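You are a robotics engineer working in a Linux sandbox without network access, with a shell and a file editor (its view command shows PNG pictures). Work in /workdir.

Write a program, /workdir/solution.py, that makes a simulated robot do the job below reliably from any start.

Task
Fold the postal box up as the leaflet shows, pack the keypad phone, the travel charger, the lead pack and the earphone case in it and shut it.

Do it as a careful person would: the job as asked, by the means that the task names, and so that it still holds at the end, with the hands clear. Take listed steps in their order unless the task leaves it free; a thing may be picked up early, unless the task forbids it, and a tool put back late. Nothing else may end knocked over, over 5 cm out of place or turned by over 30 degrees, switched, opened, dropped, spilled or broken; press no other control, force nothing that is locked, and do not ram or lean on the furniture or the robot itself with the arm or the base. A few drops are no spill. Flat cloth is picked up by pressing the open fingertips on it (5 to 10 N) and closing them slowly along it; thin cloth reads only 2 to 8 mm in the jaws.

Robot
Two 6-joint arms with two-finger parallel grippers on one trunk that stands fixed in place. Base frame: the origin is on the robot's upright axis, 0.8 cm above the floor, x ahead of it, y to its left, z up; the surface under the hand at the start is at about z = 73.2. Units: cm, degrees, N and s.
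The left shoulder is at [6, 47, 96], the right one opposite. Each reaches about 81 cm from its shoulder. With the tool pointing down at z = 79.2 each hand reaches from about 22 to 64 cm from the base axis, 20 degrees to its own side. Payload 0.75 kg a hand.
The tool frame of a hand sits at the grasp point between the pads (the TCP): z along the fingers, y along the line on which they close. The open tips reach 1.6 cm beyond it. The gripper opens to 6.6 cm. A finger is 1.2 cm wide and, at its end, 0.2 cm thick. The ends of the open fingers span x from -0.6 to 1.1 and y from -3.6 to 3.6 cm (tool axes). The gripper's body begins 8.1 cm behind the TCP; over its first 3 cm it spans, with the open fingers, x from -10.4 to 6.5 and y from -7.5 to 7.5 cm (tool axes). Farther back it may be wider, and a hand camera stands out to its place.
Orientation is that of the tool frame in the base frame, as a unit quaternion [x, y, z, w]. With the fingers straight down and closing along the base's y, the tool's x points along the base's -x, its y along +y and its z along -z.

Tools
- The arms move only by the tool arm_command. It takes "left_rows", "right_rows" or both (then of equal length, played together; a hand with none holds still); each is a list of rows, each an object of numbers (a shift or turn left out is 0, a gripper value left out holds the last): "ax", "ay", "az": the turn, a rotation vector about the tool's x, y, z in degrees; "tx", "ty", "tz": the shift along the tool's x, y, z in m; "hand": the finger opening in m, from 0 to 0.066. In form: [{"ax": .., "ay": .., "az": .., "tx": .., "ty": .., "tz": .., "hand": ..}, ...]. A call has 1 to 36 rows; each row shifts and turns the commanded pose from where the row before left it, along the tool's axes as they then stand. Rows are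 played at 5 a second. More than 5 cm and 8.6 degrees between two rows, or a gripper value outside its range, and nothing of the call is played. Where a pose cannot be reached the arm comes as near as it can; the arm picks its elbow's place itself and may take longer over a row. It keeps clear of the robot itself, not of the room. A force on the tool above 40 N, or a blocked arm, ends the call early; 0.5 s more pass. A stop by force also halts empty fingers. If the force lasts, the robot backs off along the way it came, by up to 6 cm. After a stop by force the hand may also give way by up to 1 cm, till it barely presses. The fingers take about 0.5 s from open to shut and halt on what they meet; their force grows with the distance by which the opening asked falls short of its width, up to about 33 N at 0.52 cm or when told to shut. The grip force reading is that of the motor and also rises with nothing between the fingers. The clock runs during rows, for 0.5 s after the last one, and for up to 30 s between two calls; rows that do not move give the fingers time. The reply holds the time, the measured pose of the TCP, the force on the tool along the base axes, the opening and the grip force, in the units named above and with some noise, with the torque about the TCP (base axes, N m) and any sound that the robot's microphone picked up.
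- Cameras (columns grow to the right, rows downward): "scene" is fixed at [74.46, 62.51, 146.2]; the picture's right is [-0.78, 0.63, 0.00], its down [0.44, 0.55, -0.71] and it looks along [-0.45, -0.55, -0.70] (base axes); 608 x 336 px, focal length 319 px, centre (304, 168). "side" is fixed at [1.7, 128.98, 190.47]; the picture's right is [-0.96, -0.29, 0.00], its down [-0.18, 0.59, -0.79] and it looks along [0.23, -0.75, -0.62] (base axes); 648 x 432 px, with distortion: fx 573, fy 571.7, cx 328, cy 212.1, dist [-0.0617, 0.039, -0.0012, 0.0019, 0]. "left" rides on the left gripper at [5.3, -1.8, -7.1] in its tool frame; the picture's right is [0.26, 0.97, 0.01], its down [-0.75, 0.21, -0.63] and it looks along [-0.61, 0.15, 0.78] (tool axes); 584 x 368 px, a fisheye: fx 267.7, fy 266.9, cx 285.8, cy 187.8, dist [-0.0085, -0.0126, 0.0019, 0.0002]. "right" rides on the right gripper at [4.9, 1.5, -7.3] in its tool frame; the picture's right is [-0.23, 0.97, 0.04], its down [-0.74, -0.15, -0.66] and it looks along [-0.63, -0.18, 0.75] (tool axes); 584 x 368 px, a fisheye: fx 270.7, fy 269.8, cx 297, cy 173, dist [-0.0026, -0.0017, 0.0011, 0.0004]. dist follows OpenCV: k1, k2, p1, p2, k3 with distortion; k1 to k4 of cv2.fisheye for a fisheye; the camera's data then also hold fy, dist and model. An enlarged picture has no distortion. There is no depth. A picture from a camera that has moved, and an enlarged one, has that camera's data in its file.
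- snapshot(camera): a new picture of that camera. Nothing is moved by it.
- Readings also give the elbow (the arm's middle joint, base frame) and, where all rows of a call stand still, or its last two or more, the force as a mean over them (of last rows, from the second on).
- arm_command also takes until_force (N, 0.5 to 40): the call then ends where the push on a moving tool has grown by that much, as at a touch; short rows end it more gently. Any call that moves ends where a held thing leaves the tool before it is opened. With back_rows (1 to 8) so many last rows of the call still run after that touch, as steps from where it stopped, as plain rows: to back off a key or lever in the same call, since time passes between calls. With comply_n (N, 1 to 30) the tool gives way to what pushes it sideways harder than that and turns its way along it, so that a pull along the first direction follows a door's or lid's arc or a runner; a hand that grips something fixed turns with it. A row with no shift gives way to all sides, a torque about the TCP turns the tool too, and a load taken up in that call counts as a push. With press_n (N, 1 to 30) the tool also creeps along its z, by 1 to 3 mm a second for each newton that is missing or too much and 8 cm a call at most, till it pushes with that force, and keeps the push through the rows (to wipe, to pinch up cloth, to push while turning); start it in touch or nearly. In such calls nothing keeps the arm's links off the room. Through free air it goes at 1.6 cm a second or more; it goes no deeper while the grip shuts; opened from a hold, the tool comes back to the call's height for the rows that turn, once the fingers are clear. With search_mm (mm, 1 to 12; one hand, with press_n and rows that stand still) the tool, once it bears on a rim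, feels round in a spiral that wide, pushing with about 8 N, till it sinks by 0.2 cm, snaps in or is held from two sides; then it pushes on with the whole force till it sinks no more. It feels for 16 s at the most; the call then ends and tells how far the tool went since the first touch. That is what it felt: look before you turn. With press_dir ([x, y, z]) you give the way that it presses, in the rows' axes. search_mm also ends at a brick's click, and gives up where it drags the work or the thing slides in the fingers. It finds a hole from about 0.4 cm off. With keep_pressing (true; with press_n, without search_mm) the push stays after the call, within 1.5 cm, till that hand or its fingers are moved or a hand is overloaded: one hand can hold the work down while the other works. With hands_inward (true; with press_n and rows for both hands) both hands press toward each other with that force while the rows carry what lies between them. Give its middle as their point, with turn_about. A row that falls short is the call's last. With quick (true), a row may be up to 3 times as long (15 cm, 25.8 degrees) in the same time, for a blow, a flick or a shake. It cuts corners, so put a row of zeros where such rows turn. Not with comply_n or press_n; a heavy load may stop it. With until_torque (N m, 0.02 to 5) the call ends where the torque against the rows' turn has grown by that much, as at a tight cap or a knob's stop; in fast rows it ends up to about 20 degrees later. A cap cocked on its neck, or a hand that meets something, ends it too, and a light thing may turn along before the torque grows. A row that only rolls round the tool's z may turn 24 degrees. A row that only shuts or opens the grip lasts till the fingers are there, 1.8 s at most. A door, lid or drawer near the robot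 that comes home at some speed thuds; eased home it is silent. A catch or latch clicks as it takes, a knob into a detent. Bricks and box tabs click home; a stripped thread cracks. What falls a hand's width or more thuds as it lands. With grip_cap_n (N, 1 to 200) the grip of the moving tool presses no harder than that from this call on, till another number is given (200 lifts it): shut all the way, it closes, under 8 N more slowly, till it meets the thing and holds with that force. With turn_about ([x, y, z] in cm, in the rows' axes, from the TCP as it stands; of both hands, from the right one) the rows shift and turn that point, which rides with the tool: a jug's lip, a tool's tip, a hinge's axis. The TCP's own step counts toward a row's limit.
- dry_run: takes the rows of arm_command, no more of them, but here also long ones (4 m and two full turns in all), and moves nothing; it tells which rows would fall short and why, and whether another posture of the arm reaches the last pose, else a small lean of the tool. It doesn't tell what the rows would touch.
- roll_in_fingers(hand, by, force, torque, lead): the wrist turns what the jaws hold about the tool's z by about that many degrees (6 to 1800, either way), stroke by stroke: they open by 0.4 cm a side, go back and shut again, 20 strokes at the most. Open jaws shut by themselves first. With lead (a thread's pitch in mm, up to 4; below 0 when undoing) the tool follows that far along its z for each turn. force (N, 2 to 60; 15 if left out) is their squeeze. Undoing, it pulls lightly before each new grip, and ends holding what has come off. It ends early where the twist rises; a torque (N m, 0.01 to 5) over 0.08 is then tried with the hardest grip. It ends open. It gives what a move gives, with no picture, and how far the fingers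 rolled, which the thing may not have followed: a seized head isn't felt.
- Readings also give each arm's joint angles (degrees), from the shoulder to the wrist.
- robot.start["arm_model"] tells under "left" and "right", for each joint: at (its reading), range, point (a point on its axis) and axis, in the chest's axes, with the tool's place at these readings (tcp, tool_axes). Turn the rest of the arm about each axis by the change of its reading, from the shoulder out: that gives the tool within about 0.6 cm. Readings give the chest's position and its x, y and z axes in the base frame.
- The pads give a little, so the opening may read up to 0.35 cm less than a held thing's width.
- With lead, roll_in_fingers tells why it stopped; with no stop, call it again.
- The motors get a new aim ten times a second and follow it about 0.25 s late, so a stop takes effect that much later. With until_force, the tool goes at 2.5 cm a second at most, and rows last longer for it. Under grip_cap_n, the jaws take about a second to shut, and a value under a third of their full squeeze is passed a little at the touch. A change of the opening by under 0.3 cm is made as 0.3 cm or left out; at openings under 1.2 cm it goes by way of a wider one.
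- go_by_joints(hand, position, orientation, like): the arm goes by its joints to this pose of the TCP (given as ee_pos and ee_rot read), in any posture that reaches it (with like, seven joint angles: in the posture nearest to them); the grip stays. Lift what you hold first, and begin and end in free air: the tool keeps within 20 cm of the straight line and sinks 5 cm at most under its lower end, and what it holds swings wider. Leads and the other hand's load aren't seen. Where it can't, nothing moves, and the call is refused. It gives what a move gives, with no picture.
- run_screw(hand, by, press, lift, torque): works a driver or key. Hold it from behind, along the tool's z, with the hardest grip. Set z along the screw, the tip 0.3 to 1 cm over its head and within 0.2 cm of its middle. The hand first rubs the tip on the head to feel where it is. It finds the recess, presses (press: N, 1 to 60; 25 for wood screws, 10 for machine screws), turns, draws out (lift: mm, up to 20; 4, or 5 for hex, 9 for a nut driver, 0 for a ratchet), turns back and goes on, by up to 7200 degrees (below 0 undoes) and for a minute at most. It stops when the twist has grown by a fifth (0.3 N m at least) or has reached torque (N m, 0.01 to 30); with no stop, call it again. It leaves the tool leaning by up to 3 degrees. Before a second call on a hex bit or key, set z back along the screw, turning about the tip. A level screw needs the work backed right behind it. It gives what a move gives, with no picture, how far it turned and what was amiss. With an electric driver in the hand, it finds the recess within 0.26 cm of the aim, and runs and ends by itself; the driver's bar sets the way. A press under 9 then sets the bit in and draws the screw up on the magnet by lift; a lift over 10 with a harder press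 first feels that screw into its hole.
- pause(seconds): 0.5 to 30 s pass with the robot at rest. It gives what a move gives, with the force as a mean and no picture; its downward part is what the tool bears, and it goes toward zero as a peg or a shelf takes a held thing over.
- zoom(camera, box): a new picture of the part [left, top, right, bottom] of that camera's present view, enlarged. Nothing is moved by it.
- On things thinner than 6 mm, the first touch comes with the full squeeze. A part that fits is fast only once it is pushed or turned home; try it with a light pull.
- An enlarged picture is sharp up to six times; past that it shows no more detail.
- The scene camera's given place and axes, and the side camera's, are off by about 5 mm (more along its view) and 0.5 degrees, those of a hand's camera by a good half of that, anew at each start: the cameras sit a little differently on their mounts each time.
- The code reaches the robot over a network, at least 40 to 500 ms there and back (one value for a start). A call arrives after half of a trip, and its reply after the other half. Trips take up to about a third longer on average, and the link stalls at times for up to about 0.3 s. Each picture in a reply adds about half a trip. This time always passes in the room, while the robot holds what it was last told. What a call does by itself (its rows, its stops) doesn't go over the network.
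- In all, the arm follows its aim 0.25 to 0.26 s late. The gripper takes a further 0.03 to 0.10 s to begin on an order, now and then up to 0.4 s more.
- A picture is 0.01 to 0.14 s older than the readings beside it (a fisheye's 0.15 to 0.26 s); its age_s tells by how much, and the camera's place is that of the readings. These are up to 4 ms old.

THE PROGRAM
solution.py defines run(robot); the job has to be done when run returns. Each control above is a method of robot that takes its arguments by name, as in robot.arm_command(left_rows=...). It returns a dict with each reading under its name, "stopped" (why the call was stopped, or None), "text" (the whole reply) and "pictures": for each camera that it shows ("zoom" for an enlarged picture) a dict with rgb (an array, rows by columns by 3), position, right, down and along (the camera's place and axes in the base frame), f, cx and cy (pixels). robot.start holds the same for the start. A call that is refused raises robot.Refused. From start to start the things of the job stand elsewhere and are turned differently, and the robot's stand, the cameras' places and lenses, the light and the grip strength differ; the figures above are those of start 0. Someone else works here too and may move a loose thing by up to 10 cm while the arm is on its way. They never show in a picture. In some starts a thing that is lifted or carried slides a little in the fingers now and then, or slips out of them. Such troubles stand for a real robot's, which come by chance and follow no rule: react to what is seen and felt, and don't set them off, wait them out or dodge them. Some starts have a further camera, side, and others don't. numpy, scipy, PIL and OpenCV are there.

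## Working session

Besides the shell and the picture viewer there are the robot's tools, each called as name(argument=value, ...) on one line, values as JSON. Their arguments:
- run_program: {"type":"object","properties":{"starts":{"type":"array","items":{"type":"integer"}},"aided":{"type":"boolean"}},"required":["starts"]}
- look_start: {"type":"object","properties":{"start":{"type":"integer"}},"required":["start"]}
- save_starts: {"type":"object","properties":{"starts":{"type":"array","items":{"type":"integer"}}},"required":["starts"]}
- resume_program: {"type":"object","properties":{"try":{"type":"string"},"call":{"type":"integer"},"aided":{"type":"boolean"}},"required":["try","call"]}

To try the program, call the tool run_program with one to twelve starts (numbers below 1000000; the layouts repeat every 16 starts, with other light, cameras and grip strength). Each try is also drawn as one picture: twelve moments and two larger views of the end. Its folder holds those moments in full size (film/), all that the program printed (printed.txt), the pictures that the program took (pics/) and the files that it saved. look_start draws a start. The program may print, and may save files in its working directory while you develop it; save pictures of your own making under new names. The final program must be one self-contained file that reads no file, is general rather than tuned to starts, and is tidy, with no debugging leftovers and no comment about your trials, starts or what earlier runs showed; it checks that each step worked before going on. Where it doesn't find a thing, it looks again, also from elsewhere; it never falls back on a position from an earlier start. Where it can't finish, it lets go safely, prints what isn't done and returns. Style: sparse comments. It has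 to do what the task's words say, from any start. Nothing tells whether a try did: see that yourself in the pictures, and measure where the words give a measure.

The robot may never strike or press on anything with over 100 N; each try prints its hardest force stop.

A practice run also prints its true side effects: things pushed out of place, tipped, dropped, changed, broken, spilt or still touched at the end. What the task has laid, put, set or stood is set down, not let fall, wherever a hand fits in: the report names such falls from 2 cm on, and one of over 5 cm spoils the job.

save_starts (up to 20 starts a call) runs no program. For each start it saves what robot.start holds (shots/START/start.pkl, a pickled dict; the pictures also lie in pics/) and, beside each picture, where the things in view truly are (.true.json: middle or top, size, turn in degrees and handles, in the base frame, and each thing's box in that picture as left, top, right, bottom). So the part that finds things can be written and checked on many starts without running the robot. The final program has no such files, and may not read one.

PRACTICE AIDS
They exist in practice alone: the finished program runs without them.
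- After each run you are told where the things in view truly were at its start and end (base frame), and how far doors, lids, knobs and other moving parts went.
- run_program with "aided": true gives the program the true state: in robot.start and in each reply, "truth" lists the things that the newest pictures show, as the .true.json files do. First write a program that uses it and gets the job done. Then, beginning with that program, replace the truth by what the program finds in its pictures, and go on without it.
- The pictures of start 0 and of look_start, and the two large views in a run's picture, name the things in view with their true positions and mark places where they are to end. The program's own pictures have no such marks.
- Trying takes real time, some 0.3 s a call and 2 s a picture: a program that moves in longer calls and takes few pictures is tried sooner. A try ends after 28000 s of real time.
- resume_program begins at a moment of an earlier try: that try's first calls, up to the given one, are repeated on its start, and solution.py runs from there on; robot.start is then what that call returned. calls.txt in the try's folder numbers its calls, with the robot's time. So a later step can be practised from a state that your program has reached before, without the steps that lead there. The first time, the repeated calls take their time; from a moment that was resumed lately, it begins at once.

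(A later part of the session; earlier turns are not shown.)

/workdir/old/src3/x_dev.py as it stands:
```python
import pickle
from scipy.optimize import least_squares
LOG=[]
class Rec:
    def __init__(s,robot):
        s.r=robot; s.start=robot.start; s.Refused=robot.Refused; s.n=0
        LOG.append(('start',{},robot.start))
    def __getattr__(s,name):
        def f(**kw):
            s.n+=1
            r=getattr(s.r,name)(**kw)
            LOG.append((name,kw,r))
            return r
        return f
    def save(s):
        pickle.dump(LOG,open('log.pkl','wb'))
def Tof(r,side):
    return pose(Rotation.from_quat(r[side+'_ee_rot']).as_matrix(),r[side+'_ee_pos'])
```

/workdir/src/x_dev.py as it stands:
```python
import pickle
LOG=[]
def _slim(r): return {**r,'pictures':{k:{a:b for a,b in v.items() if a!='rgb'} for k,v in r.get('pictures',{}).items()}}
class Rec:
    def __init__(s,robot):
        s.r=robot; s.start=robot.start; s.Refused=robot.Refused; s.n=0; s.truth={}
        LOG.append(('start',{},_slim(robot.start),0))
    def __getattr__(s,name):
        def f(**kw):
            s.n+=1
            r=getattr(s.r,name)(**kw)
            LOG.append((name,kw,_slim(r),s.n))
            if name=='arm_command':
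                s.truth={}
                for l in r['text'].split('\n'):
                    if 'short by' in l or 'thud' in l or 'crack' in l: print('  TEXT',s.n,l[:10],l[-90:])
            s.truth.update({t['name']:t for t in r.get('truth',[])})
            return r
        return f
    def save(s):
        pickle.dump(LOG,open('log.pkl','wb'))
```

```bash
cd /workdir; ls runs | tr '\n' ' '; ls old; for r in $(ls runs | grep start19); do echo == $r; grep -n "rim" runs/$r/dev.txt | tr -s ' ' | cut -c1-150 | head -40; done
```

```text
002_start0 003_start6 005_start6 006_start12 006_start6 007_start12 008_start12 009_start12 010_start12 011_start12 012_start12 013_start12 014_start12 015_start12 016_start12 017_start12 018_start12 019_start12 020_start12 021_start12 022_start12 023_start12 024_start12 025_start12 026_start12 027_start12 028_start12 029_start12 030_start6 031_start12 032_start6 033_start6 034_start6 035_start6 036_start6 037_start6 038_start6 039_start6 040_start6 041_start6 042_start6 043_start6 044_start6 045_start6 046_start6 047_start6 048_start6 049_start6 050_start6 051_start6 052_start6 053_start6 054_start6 055_start6 056_start6 057_start6 058_start6 059_start6 060_start6 061_start6 062_start6 063_start6 064_start6 065_start6 066_start6 067_start6 069_start1 069_start10 069_start12 069_start4 069_start6 069_start8 070_start17 070_start28 070_start6 071_start6 072_start17 072_start19 072_start21 072_start22 072_start24 072_start28 072_start31 072_start36 073_start19 073_start22 073_start24 073_start28 074_start18 074_start22 074_start28 075_start18 075_start22 075_start28 076_start22 076_start28 077_start22 078_start28 079_start28 081_start32 081_start34 081_start39 cal.py
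cal2.py
cal3.py
cal4.py
cal5.py
calv.py
e1.py
e10.py
e11.py
e12.py
e13.py
e2.py
e3.py
e4.py
e5.py
e6.py
e7.py
e8.py
e9.py
g_moves_lever.py
i_fold_lever.py
kp.py
lib1.py
ortho.py
r.py
shut_tail.py
src1
src2
src3
t.py
x_cal.py
x_m.py
x_m2.py
x_world.py
== 072_start19
== 073_start19
159: . 573 front 7/7 rim 7/6 inner 6/5 e [-0.1 -0.1 -0.2] w 6.53 m0.0 box [ 0.3 0.4 -0.1] -1 0 
160: . 574 front 11/0 rim 21/0 inner 12/0 e [1.4 1.4 0.4] w 6.42 m0.3 box [ 0.3 0.4 -0.1] -1 0 
161: . 575 front 9/0 rim 37/0 inner 13/0 e [ 0.5 0.1 -0.4] w 6.42 m-1.9 box [ 0.3 0.4 -0.1] -1 0 
163: look 580 [41.4 -3.8] -167.0 d0.49 ag0.64 front=-1/0 rim=2/0 front ear-=107/82!
165: . 586 front 7/16 rim 7/8 inner 6/7 e [0.5 1.5 0.5] w 6.45 m0.0 box [ 0.4 0.5 -0.1] 0 0 
166: . 587 front 11/25 rim 21/8 inner 12/7 e [ 0.8 0.8 -0.1] w 6.45 m-2.1 box [ 0.4 0.5 -0.1] 0 0 
167: . 588 front 9/29 rim 37/8 inner 13/7 e [ 0.3 -0. -0.5] w 6.45 m-2.9 box [ 0.4 0.5 -0.1] 0 0 
168: . 589 front 9/30 rim 37/8 inner 13/7 e [ 0.2 0. -0.4] w 6.45 m-2.4 box [ 0.4 0.5 -0.1] 0 0 
169: . 590 front 9/30 rim 37/8 inner 13/7 e [ 0.2 0.1 -0.4] w 6.47 m-2.1 box [ 0.4 0.5 -0.1] 0 0 
171: look 595 [41.4 -3.9] -167.0 d0.58 ag0.64 front=10/11 rim=3/1 front ear-=107/82!
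172: . 600 front 10/16 rim 7/1 inner 6/1 e [ 0. -0.1 -0.1] w 6.45 m0.0 box [ 0.4 0.4 -0.1] 0 0 
173: . 601 front 11/22 rim 20/4 inner 12/4 e [-0. -0.4 -0.1] w 6.47 m0.2 box [ 0.4 0.4 -0.1] 0 0 
174: . 602 front 10/30 rim 39/9 inner 13/8 e [-0.2 -0.4 0.1] w 6.5 m0.8 box [ 0.3 0.4 -0.1] 0 0 
175: . 603 front 10/40 rim 59/15 inner 13/12 e [-0. -0.1 0.1] w 6.47 m1.2 box [ 0.3 0.4 -0.1] 0 0 
176: . 604 front 10/52 rim 79/13 inner 12/10 e [0.3 0.2 0.1] w 5.58 m1.3 box [ 0.3 0.4 -0.1] 0 0 
177: . 605 front 10/60 rim 99/12 inner 11/9 e [ 0.2 0.2 -0.1] w 3.85 m1.0 box [ 0.3 0.4 -0.1] 0 0 
178: . 606 front 10/65 rim 120/10 inner 10/7 e [-0.1 -0.1 -0.1] w 3.0 m0.7 box [ 0.3 0.4 -0.1] 0 0 
179: . 607 front 10/69 rim 141/9 inner 9/6 e [-0.2 -0.3 -0.2] w 3.0 m0.8 box [ 0.3 0.4 -0.1] 0 0 
180: . 608 front 10/52 rim 76/6 inner 0/3 e [-0.1 -0.2 -0.5] w 6.6 m0.0 box [ 0.3 0.4 -0.1] 0 0 
181: look 615 [41.5 -3.9] -167.0 d0.47 ag0.77 front=33/33 rim=5/3 front ear-=108/82!
185: . 631 front 33/38 rim 8/3 inner 6/1 e [-0.2 -0.2 0.1] w 6.6 m0.0 box [ 0.4 0.3 -0.1] 0 0 
186: . 632 front 33/47 rim 21/4 inner 12/1 e [-0.2 -0.2 0.1] w 6.6 m0.0 box [ 0.4 0.3 -0.1] 0 0 
187: . 633 front 33/57 rim 40/6 inner 13/3 e [-0.1 -0. 0.2] w 6.6 m0.3 box [ 0.4 0.3 -0.1] 0 0 
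188: . 634 front 33/63 rim 59/7 inner 13/4 e [-0.1 -0.1 0.1] w 5.25 m0.3 box [ 0.4 0.3 -0.1] 0 0 
189: . 635 front 33/68 rim 79/8 inner 12/5 e [-0.1 -0. -0. ] w 3.55 m0.4 box [ 0.4 0.3 -0.1] 0 0 
190: . 636 front 33/72 rim 99/8 inner 11/5 e [-0.1 -0.2 -0.1] w 3.1 m0.5 box [ 0.4 0.3 -0.1] 0 0 
191: . 637 front 33/75 rim 120/6 inner 10/4 e [-0.3 -0.4 -0.2] w 3.1 m0.8 box [ 0.4 0.3 -0.1] 0 0 
192: . 638 front 33/62 rim 63/5 inner 0/3 e [-0.1 -0.2 -0.2] w 6.5 m0.0 box [ 0.4 0.3 -0.1] 0 0 
193: look 645 [41.4 -4.2] -167.0 d0.42 ag0.71 front=37/39 rim=9/3! front ear-=108/82!
196: look 657 [41.3 -4.3] -167.0 d0.47 ag0.70 rim=10/3! front ear-=109/82!
197: . 662 front 36/43 rim 11/3 inner 9/1 e [-0.3 -0.2 0.1] w 6.5 m0.0 box [ 0.5 0.4 -0.1] 0 0 
198: . 663 front 36/54 rim 27/4 inner 12/1 e [-0.2 -0.1 0.2] w 6.53 m0.1 box [ 0.5 0.4 -0.1] 0 0 
199: . 664 front 36/62 rim 45/5 inner 13/2 e [-0.2 0. 0.2] w 6.53 m0.1 box [ 0.5 0.4 -0.1] 0 0 
200: . 665 front 36/68 rim 65/6 inner 13/4 e [-0.2 0.1 0.1] w 4.6 m0.1 box [ 0.5 0.4 -0.1] 0 0 
201: . 666 front 36/72 rim 84/7 inner 12/4 e [-0.3 -0.1 0.1] w 2.98 m0.0 box [ 0.5 0.4 -0.1] 0 0 
202: . 667 front 36/76 rim 105/6 inner 11/3 e [-0.5 -0.3 0. ] w 3.0 m0.3 box [ 0.5 0.4 -0.1] 0 0 
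203: . 668 front 36/79 rim 120/5 inner 10/2 e [-0.5 -0.4 -0.1] w 3.0 m1.1 box [ 0.5 0.4 -0.1] 0 0 
204: . 669 front 36/64 rim 63/5 inner 0/2 e [-0.4 -0.3 0.1] w 6.6 m0.0 box [ 0.5 0.4 -0.1] 0 0 
205: look 676 [41.2 -4.3] -167.0 d0.46 ag0.71 front=42/42 rim=4/3 front ear-=109/82!
209: . 692 front 42/46 rim 8/3 inner 7/1 e [ 0.1 -0. -0.1] w 6.6 m0.0 box [ 0.3 0.5 -0.1] 0 0 
```

```bash
cd /workdir; cat lib.py; grep -n "rim" runs/081_start32/dev.txt | tr -s ' ' | cut -c1-120 | head -34
```

```text
import glob,json,pickle,sys,time,os
for _f in sorted(glob.glob('/workdir/src/[a-w]_*.py'))+['/workdir/src/x_dev.py','/workdir/src/x_job.py']: exec(compile(open(_f).read(),_f,'exec'))
np.set_printoptions(precision=2,suppress=True,linewidth=200)
STARTS=sorted(int(d.split('/')[-1]) for d in glob.glob('/workdir/shots/*'))
def start(s): return pickle.load(open(f'/workdir/shots/{s}/start.pkl','rb'))
def truth(s):
    D={}
    for f in glob.glob(f'/workdir/shots/{s}/pics/000_*.true.json'):
        T=json.load(open(f));D.update({t['name']:t for t in (T if isinstance(T,list) else T['things'])})
    return D
def sheet(ims,cols,out='/tmp/o.png',scale=1):
    H=max(i.shape[0] for i in ims);W=max(i.shape[1] for i in ims);M=np.zeros((H*-(-len(ims)//cols),W*cols,3),np.uint8)
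    for k,i in enumerate(ims):
        i=np.clip(i,0,255).astype(np.uint8);i=i if i.ndim==3 else i[...,None]
        M[H*(k//cols):H*(k//cols)+i.shape[0],W*(k%cols):W*(k%cols)+i.shape[1]]=i
    cv2.imwrite(out,cv2.resize(M,None,fx=scale,fy=scale,interpolation=cv2.INTER_AREA if scale<1 else cv2.INTER_NEAREST)[...,::-1])
def overlay(J,S,reach=.3):
    ims=[]
    for s in S:
        im=np.clip(s.colour*1.3,0,255).astype(np.uint8);im[s.open<.5]//=2
        for m in J.matches([s],reach):
            for p,f in zip(m.px,m.found): cv2.circle(im,tuple(np.int32(p*16)),12,(0,255,0) if f else (255,0,0),-1,cv2.LINE_AA,4)
        ims.append(im)
    return ims
class _R:
    class Refused(Exception): pass
_LOGS={}
def log(run):
    if run not in _LOGS: _LOGS[run]={n:(name,kw,r) for name,kw,r,n in pickle.load(open(f'/workdir/runs/{run}/log.pkl','rb'))}
    return _LOGS[run]
def looks(run): return sorted(int(f.split('look')[-1][:-3]) for f in glob.glob(f'/workdir/runs/{run}/look*.ck'))
def picfile(run,n):
    L=log(run);ns=[k for k in L if k and L[k][2]['pictures']]
    fs=sorted((f for f in glob.glob(f'/workdir/runs/{run}/pics/*.png')),key=lambda f:int(f.split('/')[-1].split('_')[0]))
    return fs[len(fs)-len(ns)+ns.index(n)]
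def sight(J,run,n):
    name,kw,r=log(run)[n];k,pic=list(r['pictures'].items())[0]
    pic=dict(pic,rgb=cv2.imread(picfile(run,n))[...,::-1])
    J.robot.truth.update({t['name']:t for t in r.get('truth',[])});J.robot.n=n
    return Sight(pic,{c.side:c for c in J.stands+J.arms}[kw['camera']],J.arms)
def relook(run,n,extra=0,name='look'):
    r=_R();J=Dev.load(r,f'{run}/{name}{n}');L=log(run);r.truth={t['name']:t for t in L[n][2].get('truth',[])};S=[]
    while n+1 in L:
        n+=1
        if L[n][0] in('zoom','snapshot'): S.append(sight(J,run,n))
        elif extra and L[n+1][0]=='snapshot':
            extra-=1
            for a in J.arms: a.read(L[n][2])
        else: break
    return J,S
def trueangles(J): return {k:v for k,v in J.tangles(J.robot.truth.values()).items()}
def crop(s,im,pt,r,size=400):
    c=s.pixels(pt);h=r*s.f[0]/norm(pt-s.T[:3,3]);k=size/2/h
    return cv2.warpAffine(im,np.array([[k,0,size/2-k*c[0]],[0,k,size/2-k*c[1]]]),(size,size),flags=cv2.INTER_CUBIC)
137: look 534 [43.6 -8.8] 12.0 d0.06 ag0.90 rim=0/-0 front=0/0
144: look 569 [46.3 -3. ] 14.0 d0.15 ag0.91 rim=2/-0 front=-1/0
150: look 589 [46.3 -3. ] 14.0 d0.13 ag0.93 rim=2/-0 front=-0/0
162: . 649 front 0/0 rim 37/-0 inner 13/0 e [-2.6 2.3 0.6] w 6.56 m0.0 box [-0.8 0.1 0. ] 3 0 
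164: look 654 [45.2 6.3] -19.0 d0.14 ag0.92 rim=1/-0 front=-0/0
166: . 660 front 0/-0 rim 37/0 inner 13/0 e [-2.9 3. 0.7] w 6.56 m0.0 box [-2. 1.6 0. ] 10 0 
168: look 665 [43.7 8.6] -10.0 d0.10 ag0.92 rim=2/0 front=-1/-0
171: . 671 front 0/-0 rim 37/0 inner 13/0 e [-2.1 2.1 0.9] w 6.48 m0.0 box [-0.3 0.6 0. ] 2 0 
173: look 676 [43.4 9.2] -7.0 d0.14 ag0.92 rim=1/0 front=-0/-0
177: . 682 front 0/-0 rim 37/0 inner 13/0 e [-1. -0.2 -2.8] w 6.44 m0.0 box [0.1 0. 0. ] 0 0 
179: look 689 [43.4 9.3] -7.0 d0.16 ag0.92 rim=2/0 front=-1/-0
185: . 707 front 0/0 rim 37/8 inner 13/9 e [-3.1 3.4 1.1] w 6.56 m0.0 box [-0.1 0.4 0. ] 2 0 
187: look 712 [42. 9.1] -7.0 d0.15 ag0.94 rim=17/8! front=-1/0 inner=0/9! front ear-=88/80!
188: . 717 front 0/0 rim 17/15 inner 9/14 e [-0.2 0.1 0.1] w 6.6 m0.0 box [0.2 0. 0. ] 0 0 
189: . 718 front 0/0 rim 33/22 inner 12/20 e [-0.1 -0.4 -0.2] w 6.6 m-0.2 box [0.2 0. 0. ] 0 0 
190: . 719 front 0/0 rim 53/32 inner 13/29 e [ 0. -0.4 -0.2] w 6.6 m0.3 box [0.2 0. 0. ] 0 0 
191: . 720 front 0/0 rim 73/53 inner 12/29 e [ 0.1 -0.2 0.2] w 6.6 m0.9 box [0.2 0. 0. ] 0 0 
192: . 721 front 0/0 rim 73/54 inner 12/29 e [ 0.1 -0.1 0.2] w 6.6 m1.0 box [0.2 0. 0. ] 0 0 
193: . 722 front 0/0 rim 35/27 inner 0/13 e [-0.4 0.4 -0. ] w 6.6 m0.0 box [0.2 0. 0. ] 0 0 
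194: look 730 [41.6 9.3] -8.0 d0.21 ag0.95 rim=38/25! front=-1/0 inner=0/13! side-=91/86!
203: self.fold(['rim'], 62, self.sweep, lambda name, tries: Hem(self.box, ON_BASE, 152 + 2 * tries))
207:<run_path>.Failed: the rim does not stay folded
```

```bash
cd /workdir; for r in 012 013 014 015 016 017 018 019 020 021 022 023 024; do d=$(ls -d runs/${r}_*); echo "== $d $(ls $d | tr '\n' ' ' | cut -c1-80) $(wc -l < $d/printed.txt)"; grep -v '^ *$' $d/printed.txt | tail -2 | cut -c1-220; done; wc -l old/e*.py
```

```text
== runs/012_start12 calls.txt film film.png log.pkl pics printed.txt solution.py  35
10 ({'right side': 14.8}, [[41.1, -2.2, 73.6], -177.0, 0])
30 ({'right side': 14.8}, [[41.1, -2.2, 73.6], -177.0, 0])
== runs/013_start12 a.ck b.ck calls.txt film film.png log.pkl pics printed.txt solution.py  15
free piv [-3.25634136  8.36699779] edge [ 2.91755038 10.55445848] 6.55 0.1  |[41.8, -1.9, 73.6] -176.0 0
CK b 19
== runs/014_start12 a.ck b.ck calls.txt film film.png log.pkl pics printed.txt solution.py  19
free piv [-1.88130288  9.99809471] edge [ 4.32894106 12.16585057] 6.58 0.2  |[43.4, -3.0, 73.6] -179.0 0
CK b 20
== runs/015_start12 a.ck b.ck calls.txt film film.png log.pkl pics printed.txt solution.py  17
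free piv [-2.08445732  8.84871831] edge [ 4.2479147  10.74183115] 6.61 0.0 side-=1 |[42.4, -1.9, 73.6] -177.0 0
CK b 20
== runs/016_start12 b.ck calls.txt film film.png log.pkl pics printed.txt solution.py  10
9 piv [-0.23  0.1 ] edge [-0.23  0.1 ] 0.0 25.6  |[42.4, -1.4, 73.6] -179.0 0
CK b 17
== runs/017_start12 b.ck calls.txt film film.png log.pkl pics printed.txt solution.py  6
3 piv [0.08 0.09] edge [0.08 0.09] 0.0 6.5 [  9.2 -10.8  19.6]  |[42.9, -1.7, 73.6] -178.0 0
CK b 13
== runs/018_start12 a.ck b.ck calls.txt film film.png log.pkl pics printed.txt solution.py  23
free piv [-2.69  5.85] edge [3.86 6.7 ] 6.61 0.0  |[40.4, -2.3, 73.6] -176.0 0
CK b 27
== runs/019_start12 b.ck c.ck calls.txt film film.png log.pkl pics printed.txt solution.py  27
free piv [0.58 0.77] edge [7.02 1.96] 6.55 0.1  |[44.5, -5.0, 73.6] -178.0 0
CK c 45
== runs/020_start12 calls.txt d.ck film film.png log.pkl pics printed.txt solution.py  34
Refused: row 1 steps farther than a row can; nothing moved
== runs/021_start12 calls.txt e.ck film film.png log.pkl pics printed.txt solution.py  16
5 front ear+=96 |[43.5, -5.8, 73.6] 178.0 0
30 front ear+=96 |[43.5, -5.8, 73.6] 178.0 0
== runs/022_start12 a.ck b.ck calls.txt film film.png log.pkl pics printed.txt solution.py  24
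free piv [-3.11  8.85] edge [ 3.26 10.5 ] 6.58 0.0 front ear+=96 |[41.8, -5.8, 73.6] 179.0 0
CK b 140
== runs/023_start12 a.ck b.ck c.ck calls.txt d.ck film film.png log.pkl pics printed.txt solution.py 24
set piv [-1.82  1.95] edge [4.79 1.8 ] 6.61 0.0 side+=7 front ear+=96 |[40.3, -3.3, 73.6] 179.0 0
CK d 180
== runs/024_start12 c.ck calls.txt d.ck film film.png log.pkl printed.txt solution.py  18
set piv [2.87 0.84] edge [9.38 0.82] 6.61 0.0 side+=9 front ear+=96 back ear+=1 back ear-=1 |[44.8, -6.1, 73.6] 168.0 0
CK d 205
   39 old/e1.py
   12 old/e10.py
   28 old/e11.py
   18 old/e12.py
   31 old/e13.py
   34 old/e2.py
   36 old/e3.py
   28 old/e4.py
   24 old/e5.py
   27 old/e6.py
   26 old/e7.py
   21 old/e8.py
   21 old/e9.py
  345 total
```

```bash
cd /workdir; for d in runs/0[2-5]*; do n=$(cat $d/printed.txt $d/dev.txt 2>/dev/null | grep -c "rim[= ][0-9]"); [ $n -gt 0 ] && echo "$d $n $(cat $d/printed.txt $d/dev.txt 2>/dev/null| grep "rim[= ][0-9]" | tail -1 | tr -s ' ' | cut -c1-150)"; done | head -24
```

```text
runs/038_start6 26  look [ 45.3 -3.7 -177.8] inner=2 rim=39 back ear+=87 front=78 front ear+=89 front ear-=86 side+=74 back ear-=81
runs/039_start6 3  look [ 39.6 -3.1 -168.1] inner=3 rim=13 back ear+=85 front ear-=101 front=94 side+=69 side-=68 back ear-=84 front ear+=101
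runs/041_start6 1  look [ 39.5 -2.8 -167.3] rim=14 back ear+=85 side+=91 front ear-=82 front ear+=89 back ear-=84 side-=89
runs/042_start6 2  look [ 39.5 -2.8 -167.6] back ear+=85 side+=91 front ear-=82 front=9 rim=82 front ear+=89 side-=89 back ear-=84
runs/043_start6 8  look [ 39.5 -2.7 -167.5] rim=23 front ear-=82 back ear+=85 side+=91 front ear+=89 back ear-=84 side-=89
runs/044_start6 8  look [ 39.3 -2.8 -167.4] rim=10 inner=-2 back ear-=84 front ear-=82 front ear+=89 back ear+=85 side-=89 side+=91
runs/045_start6 5  look [ 39.4 -3. -168.4] inner=23 back ear+=85 rim=75 side+=91 front ear-=86 front=51 front ear+=89 side-=89 back ear-=84
runs/046_start6 2  look [ 39.4 -2.9 -167.7] inner=1 rim=74 front=10 back ear+=85 front ear-=82 side+=91 front ear+=89 back ear-=84 side-=89
runs/047_start6 3  look [ 39.5 -2.9 -167.9] inner=35 back ear+=85 rim=75 front ear-=86 front=50 side+=91 back ear-=84 side-=89 front ear+=89
runs/048_start6 2  look [ 39.4 -2.9 -167.7] inner=1 rim=74 front=10 back ear+=85 front ear-=82 side+=91 front ear+=89 back ear-=84 side-=88
runs/050_start6 1  look [ 39.3 -3.2 -167.6] back ear+=85 rim=83 inner=96 front=90 side+=91 back ear-=84 side-=90 front ear+=90
runs/051_start6 1 4 2.6 [ 11.2 -14.2 -2.6]5 19.2 [ 14.61 -18.91 -7.59]roll -5 18.3 [-8. 6.8 -3.4]roll -10 20.5 [-0.4 -0.7 -2. ]roll -15 20.4 [-11.5 12.6 -1.7]open 1.7 [
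runs/055_start6 1  look [ 39.4 -3. -168. ] inner=53 rim=65 back ear+=85 front=52 side+=91 back ear-=84 front ear+=89 side-=89
runs/057_start6 3  look [ 39.3 -2.9 -167. ] rim=84 inner=95 front=89 back ear+=85 front ear-=90 back ear-=84 front ear+=90 side-=90
runs/058_start6 2  look [ 46.6 12.8 171.9] side+=91 front ear+=90 back ear+=85 rim=84 inner=95 front=90
runs/059_start6 3  look [ 44.5 14.3 176.8] flap=52 wing-=99 wing+=86 back ear+=85 back ear-=84 side+=91 side-=90 rim=84
```

```bash
cd /workdir; grep "rim[= ][0-9]" runs/038_start6/printed.txt | sed 's/back ear.=[0-9]* *//g' | tr -s ' ' | cut -c1-170; echo; sed 's/back ear.=[0-9]* *//g' runs/039_start6/printed.txt | tr -s ' ' | cut -c1-260 | head -30; tail -40 runs/039_start6/solution.py | cut -c1-200
```

```text
 front 5/3 rim 2/1 inner 2/1 e [ 0.4 0.1 -0.5] w 6.6 m0.0 box [-0. -0. 0.] 0 0 
 front 11/8 rim 5/8 inner 5/7 e [ 0.4 0.1 -0.1] w 6.6 m1.6 box [-0. -0. 0.] 0 0 
 front 18/14 rim 7/12 inner 7/11 e [0.4 0.3 0. ] w 6.6 m1.7 box [-0. -0.1 0. ] 0 0 
 front 24/20 rim 8/13 inner 8/11 e [0.4 0.3 0. ] w 6.6 m1.4 box [-0. -0.1 0. ] 0 0 
 look [ 45.2 -3.2 -178. ] inner=1 rim=1 front=6 side+=78 front ear-=84 front ear+=89 
 front 16/13 rim 7/4 inner 7/4 e [-0.1 -0.6 -0.5] w 6.6 m0.0 box [-0. 0. 0.] 0 0 
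 front 36/40 rim 11/10 inner 11/9 e [0.1 0.4 0.3] w 6.6 m1.5 box [-0. -0.1 0. ] 0 0 
 front 56/63 rim 15/8 inner 15/7 e [0.2 0.4 0.3] w 6.6 m0.8 box [-0. -0.1 0. ] 0 0 
 front 75/92 rim 25/8 inner 25/7 e [0.3 0.6 0.3] w 6.59 m0.3 box [-0. -0.1 0. ] 0 0 
 front 88/100 rim 35/26 inner 35/12 e [0.3 0.5 0.5] w 6.58 m-0.2 box [-0. -0.1 0. ] 0 0 
 front 88/100 rim 42/41 inner 42/12 e [0.3 0.7 0.7] w 6.53 m0.5 box [-0. -0.1 0. ] 0 0 
 front 88/99 rim 42/43 inner 42/12 e [0.3 0.7 0.6] w 6.53 m2.1 box [-0. -0.1 0. ] 0 0 
 front 88/99 rim 42/47 inner 42/12 e [0.4 0.8 0.4] w 6.53 m3.5 box [-0. -0.1 0. ] 0 0 
 front 42/55 rim 12/22 inner 12/2 e [ 0.1 -0. -0.2] w 6.57 m0.0 box [-0. -0.1 0. ] 0 0 
 look [ 45.2 -3.3 -178. ] inner=2 side+=74 rim=22 front=55 front ear+=89 side-=70
 front 55/56 rim 17/22 inner 17/2 e [-0. -0.5 -0.4] w 3.35 m0.0 box [-0. -0. 0.] 0 0 
 front 66/70 rim 22/22 inner 22/2 e [ 0.1 -0.3 -0.3] w 3.35 m0.6 box [-0. -0. 0.] 0 0 
 front 78/86 rim 27/22 inner 27/2 e [ 0.2 -0.1 -0.3] w 3.35 m0.9 box [-0. -0. 0.] 0 0 
 front 90/96 rim 32/34 inner 32/4 e [ 0.3 -0.1 -0.2] w 3.35 m1.1 box [-0. -0. 0.] 0 0 
 front 90/102 rim 45/43 inner 45/7 e [0.3 0.3 0.1] w 2.97 m1.2 box [-0. -0. 0.] 0 0 
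 front 90/104 rim 58/55 inner 58/8 e [0.2 0.8 0.7] w 2.67 m0.8 box [-0. -0. 0.] 0 0 
 front 90/105 rim 71/55 inner 71/8 e [0.2 1.2 1.5] w 2.05 m-0.0 box [-0. -0. 0.] 0 0 
 front 90/105 rim 84/56 inner 84/8 e [0.3 1.9 2.1] w 1.45 m-1.3 box [-0. -0. 0.] 0 0 
 front 90/102 rim 90/59 inner 90/8 e [0.3 2.1 2.3] w 0.96 m-3.2 box [-0. -0. 0.] 0 0 
 front 90/95 rim 90/65 inner 90/8 e [0.3 2. 2.5] w 0.0 m0.0 box [-0. -0. 0.] 0 0 
 look [ 45.3 -3.7 -177.8] inner=2 rim=39 front=78 front ear+=89 front ear-=86 side+=74 

 plan Sweep side+ along=-1.6 pitch=-12.8 lean=-22.3 last_lean=-12.2 spin=0.0 hx=-1.4 hy=-4.3 hturn=-176.8 hlean=-24.7 hpitch=12.6 fault=0.0 score=0.4 right
 look [ 42.5 4.8 -170.2] 
 | e [-0.1 0.3 0. ] w 6.6 m0.0 
 6/1 | e [-0.1 0.3 -0.3] w 6.6 m0.0 
 13/5 | e [-0.2 0.3 -0.6] w 6.6 m0.9 
 21/11 | e [-0.2 0.4 -0.7] w 6.6 m2.3 
 28/21 | e [-0.2 0.4 -0.5] w 6.6 m3.6 
 28/23 | e [-0.3 0.4 -0.3] w 6.61 m4.2 
 | e [-0.1 0.1 -0.1] w 6.6 m0.0 
 look [ 42.9 5.3 -168.3] side+=5
 | e [-0.2 0.9 -0.3] w 6.6 m0.0 
 6/5 | e [-0.2 0.8 -0.2] w 6.6 m0.0 
 13/16 | e [-0.4 0.7 -0. ] w 6.6 m0.6 
 21/23 | e [-0.5 0.7 -0.1] w 6.6 m0.6 
 28/31 | e [-0.5 0.8 -0.1] w 6.6 m0.4 
 | e [-0. -0. 0.5] w 6.6 m0.0 
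 look [ 43.1 5.5 -167.5] side+=15
 25/18 | e [ 0.3 0.1 -0.5] w 6.6 m0.0 
 44/35 | e [ 0.5 0.1 -0.6] w 6.6 m1.1 
 64/73 | e [-0.6 0.3 0.2] w 6.6 m2.2 
 83/103 | e [-1.3 0.7 0.3] w 6.6 m1.5 
 103/116 | e [-1. 0.7 0. ] w 6.6 m0.1 
 122/132 | e [-0.7 0.7 -0.1] w 6.6 m-0.9 
 142/140 | e [-0.3 0.7 0.2] w 6.6 m-1.8 
 161/150 | e [-0.1 0.7 0.7] w 6.6 m-1.8 
 171/161 | e [-0.2 0.7 0.7] w 6.6 m-0.2 
 171/161 | e [-0.2 0.7 0.6] w 6.6 m1.6 
 171/161 | e [-0.2 0.7 0.6] w 6.6 m3.4 
 79/91 | e [ 0.1 0. -0.4] w 6.6 m0.0 
 look [ 43.3 5.4 -167.6] side+=90 -40 front ear+=-40
    def tangles(s,r):
        return {tname(t['name']):t['now'] for t in r.get('truth',[]) if 'now' in t and t['name'].startswith('postal')}
    def note(s,arm,stage,more=0):
        A=s.tangles(s.reply);e=s.box.place[:3,:3].T@(arm.pose[:3,3]-arm.goal[:3,3])
        b=[t for t in s.reply.get('truth',[]) if t['name']=='postal box']
        bb=' box %s %s %s'%((b[0]['centre']-s.box.place[:3,3]).round(1),round(wrap(b[0]['yaw']-heading(s.box.place))),b[0]['tilt']) if b else ''
        if s.verbose: print('   ',' '.join('%.0f/%.0f'%(v,A.get(k,np.nan)) for k,v in (stage.bent or {}).items()),'|',' '.join('%.0f'%A.get(k,np.nan) for k in s.watch),'e',e.round(1),'w',arm.opening,'
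        s.heard=''
class Dev(DevMix,Folder):
    def zoomat(s,p,r,cam='scene'):
        V=s.cams[cam];p=apply(s.box.place,p);u=V.pixels(p);w=r*V.f[0]/norm(p-V.T[:3,3])
        s.reply=dict(s.reply,truth=s.robot.zoom(camera=cam,box=[int(max(u[0]-w,0)),int(max(u[1]-w*.7,0)),int(min(u[0]+w,V.w)),int(min(u[1]+w*.7,V.h))])['truth'])
    def look(s):
        s.zoomat(*s.focus)
        r=s.reply;A=s.tangles(r);s.box.angles.update(A);P=[];Q=[];yaw=None
        for t in r['truth']:
            n=tname(t['name'])
            if n in ('side+','side-','front','back','lid','flap','rim','inner'): P.append(s.box.crease(n)[:3,3]);Q.append(t['pivot'])
            if t['name']=='postal box': P.append((0,0,0));Q.append(t['centre']);yaw=t['yaw']
        yaw=heading(s.box.place) if yaw is None else yaw
        x=least_squares(lambda x:np.r_[(apply(pose(rot(Z,x[2]),(x[0],x[1],0)),P)-Q)[:,:2].ravel(),(x[2]-yaw)*.01],[*Q[0][:2],yaw]).x
        s.box.place=pose(rot(Z,x[2]),(x[0],x[1],s.box.place[2,3]))
        print('  look',x.round(1),' '.join('%s=%.0f'%kv for kv in A.items() if abs(kv[1])>1))
def fresh(robot,st):
    J=Dev(robot);world(J,st);J.cams={k:View(v) for k,v in robot.start['pictures'].items()};J.focus=((0,-6,0),16)
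    for a in J.arms: a.errors=np.array(CAL[st,a.side])
    return J
def run(robot):
    robot=Rec(robot)
    try: main(robot)
    except Exception: traceback.print_exc(limit=-3,file=__import__('sys').stdout)
    finally: robot.save()
base=Press((-7,0,7),(-6,0,6));lid=Press((-7,0,7),(16,21.7,27))
def main(robot):
    J=fresh(robot,6);J.focus=((0,-3,0),17)
    for n in ('side+','side-'): J.sweep(Sweep(J.box,n,base,171))
    J.ck('a');J.watch=('side+','side-')
    for n in ('back ear+','back ear-','front ear+','front ear-'): J.tuck(Tuck(J.box,n,base,163))
    J.ck('b');J.focus=((0,-12,3),13);J.watch=('side+','side-','front ear+','front ear-')
    J.roll(Roll(J.box,base));J.ck('c')
```

```bash
cd /workdir; grep -n "front [0-9]" runs/079_start28/dev.txt | tr -s ' ' | cut -c1-120 | head -30; grep "rim [0-9]" runs/075_start22/dev.txt runs/073_start28/dev.txt runs/074_start22/dev.txt -h | tr -s ' ' | cut -c1-90 | head -14
```

```text
2:CK 740 Roll front 89 t=1142
5: . 756 front 89/90 e [-0.2 0.3 0.1] w 5.28 m0.0 box [-0.1 -0. 0. ] -1 0 
6: . 757 front 89/90 e [-0.2 0.4 0.1] w 4.53 m-0.9 box [-0.1 -0. 0. ] -1 0 
7: . 758 front 90/90 rim 83/70 inner 2/108 e [-0.1 0.4 0.3] w 3.88 m0.0 box [-0.2 0. 0. ] -1 0 
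8: . 759 front 90/90 rim 91/70 inner 21/108 e [ 0.2 -0. -0.7] w 3.27 m1.0 box [-0. 0.1 0. ] -1 0 
9: . 760 front 90/90 rim 92/70 inner 52/108 e [-0.3 -0.2 -0.4] w 3.27 m-1.6 box [-0. 0.1 0. ] -1 0 
10: . 761 front 90/90 rim 92/70 inner 58/108 e [-0.5 -0.1 -0. ] w 3.98 m-3.7 box [-0. 0.1 0. ] -1 0 
11: . 763 front 90/90 rim 72/76 inner 108/104 e [-0.4 0.1 -0.3] w 1.52 m0.0 box [-0.1 -0. 0. ] -1 0 
12: . 765 front 90/91 rim 84/80 inner 96/101 e [-0.5 0.2 0.2] w 2.12 m0.0 box [-0.1 -0. 0.2] -1 1 CLICK
 . 220 front 9/8 rim 44/29 inner 13/15 e [ 0.3 -0.8 -0.6] w 6.6 m0.0 box [0.1 0.1 0. ] 0 0
 . 631 front 7/7 rim 7/7 inner 6/6 e [-0. 0.2 0.1] w 6.6 m0.0 box [0.1 0.1 0. ] 0 0 
 . 632 front 11/14 rim 21/12 inner 12/10 e [ 0. -0.1 -0.1] w 6.6 m-0.6 box [0.1 0.1 0. ] 0
 . 633 front 9/16 rim 37/15 inner 13/14 e [ 0.1 -0.4 -0.2] w 6.6 m-0.4 box [0.1 0.2 0. ] -
 . 634 front 9/16 rim 37/15 inner 13/14 e [ 0.1 -0.4 -0.2] w 6.6 m0.6 box [0.1 0.2 0. ] -1
 . 635 front 9/13 rim 37/21 inner 13/15 e [ 0.1 -0.1 -0.1] w 6.6 m1.3 box [0.1 0.3 0. ] -1
 . 645 front 6/5 rim 8/11 inner 5/1 e [ 0.1 -0.1 -0.3] w 6.6 m0.0 box [-0.1 0. 0. ] -1 0 
 . 646 front 12/11 rim 15/18 inner 11/5 e [ 0.1 -0.2 -0.3] w 6.6 m0.8 box [-0.1 0. 0. ] -1
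 . 647 front 9/9 rim 36/29 inner 13/12 e [ 0. -0.5 -0.2] w 6.6 m1.4 box [-0.1 0. 0. ] -1 0
 . 648 front 9/6 rim 56/60 inner 13/14 e [ 0.1 0.3 -0. ] w 6.6 m2.5 box [-0.1 0. 0. ] -1 0
 . 649 front 8/8 rim 76/77 inner 12/12 e [ 0.2 0.2 -0.2] w 6.05 m2.0 box [-0.1 0. 0. ] -1 
 . 650 front 8/5 rim 97/97 inner 11/11 e [ 0.2 0.1 -0.1] w 4.35 m1.6 box [-0.1 0. 0. ] -1 
 . 651 front 8/2 rim 118/115 inner 10/10 e [ 0.3 -0.1 -0.2] w 3.02 m1.4 box [-0.1 0. 0. ] 
 . 652 front 8/-0 rim 138/136 inner 9/10 e [ 0.3 -0. -0.2] w 3.0 m1.7 box [-0.1 0. 0. ] -1
```

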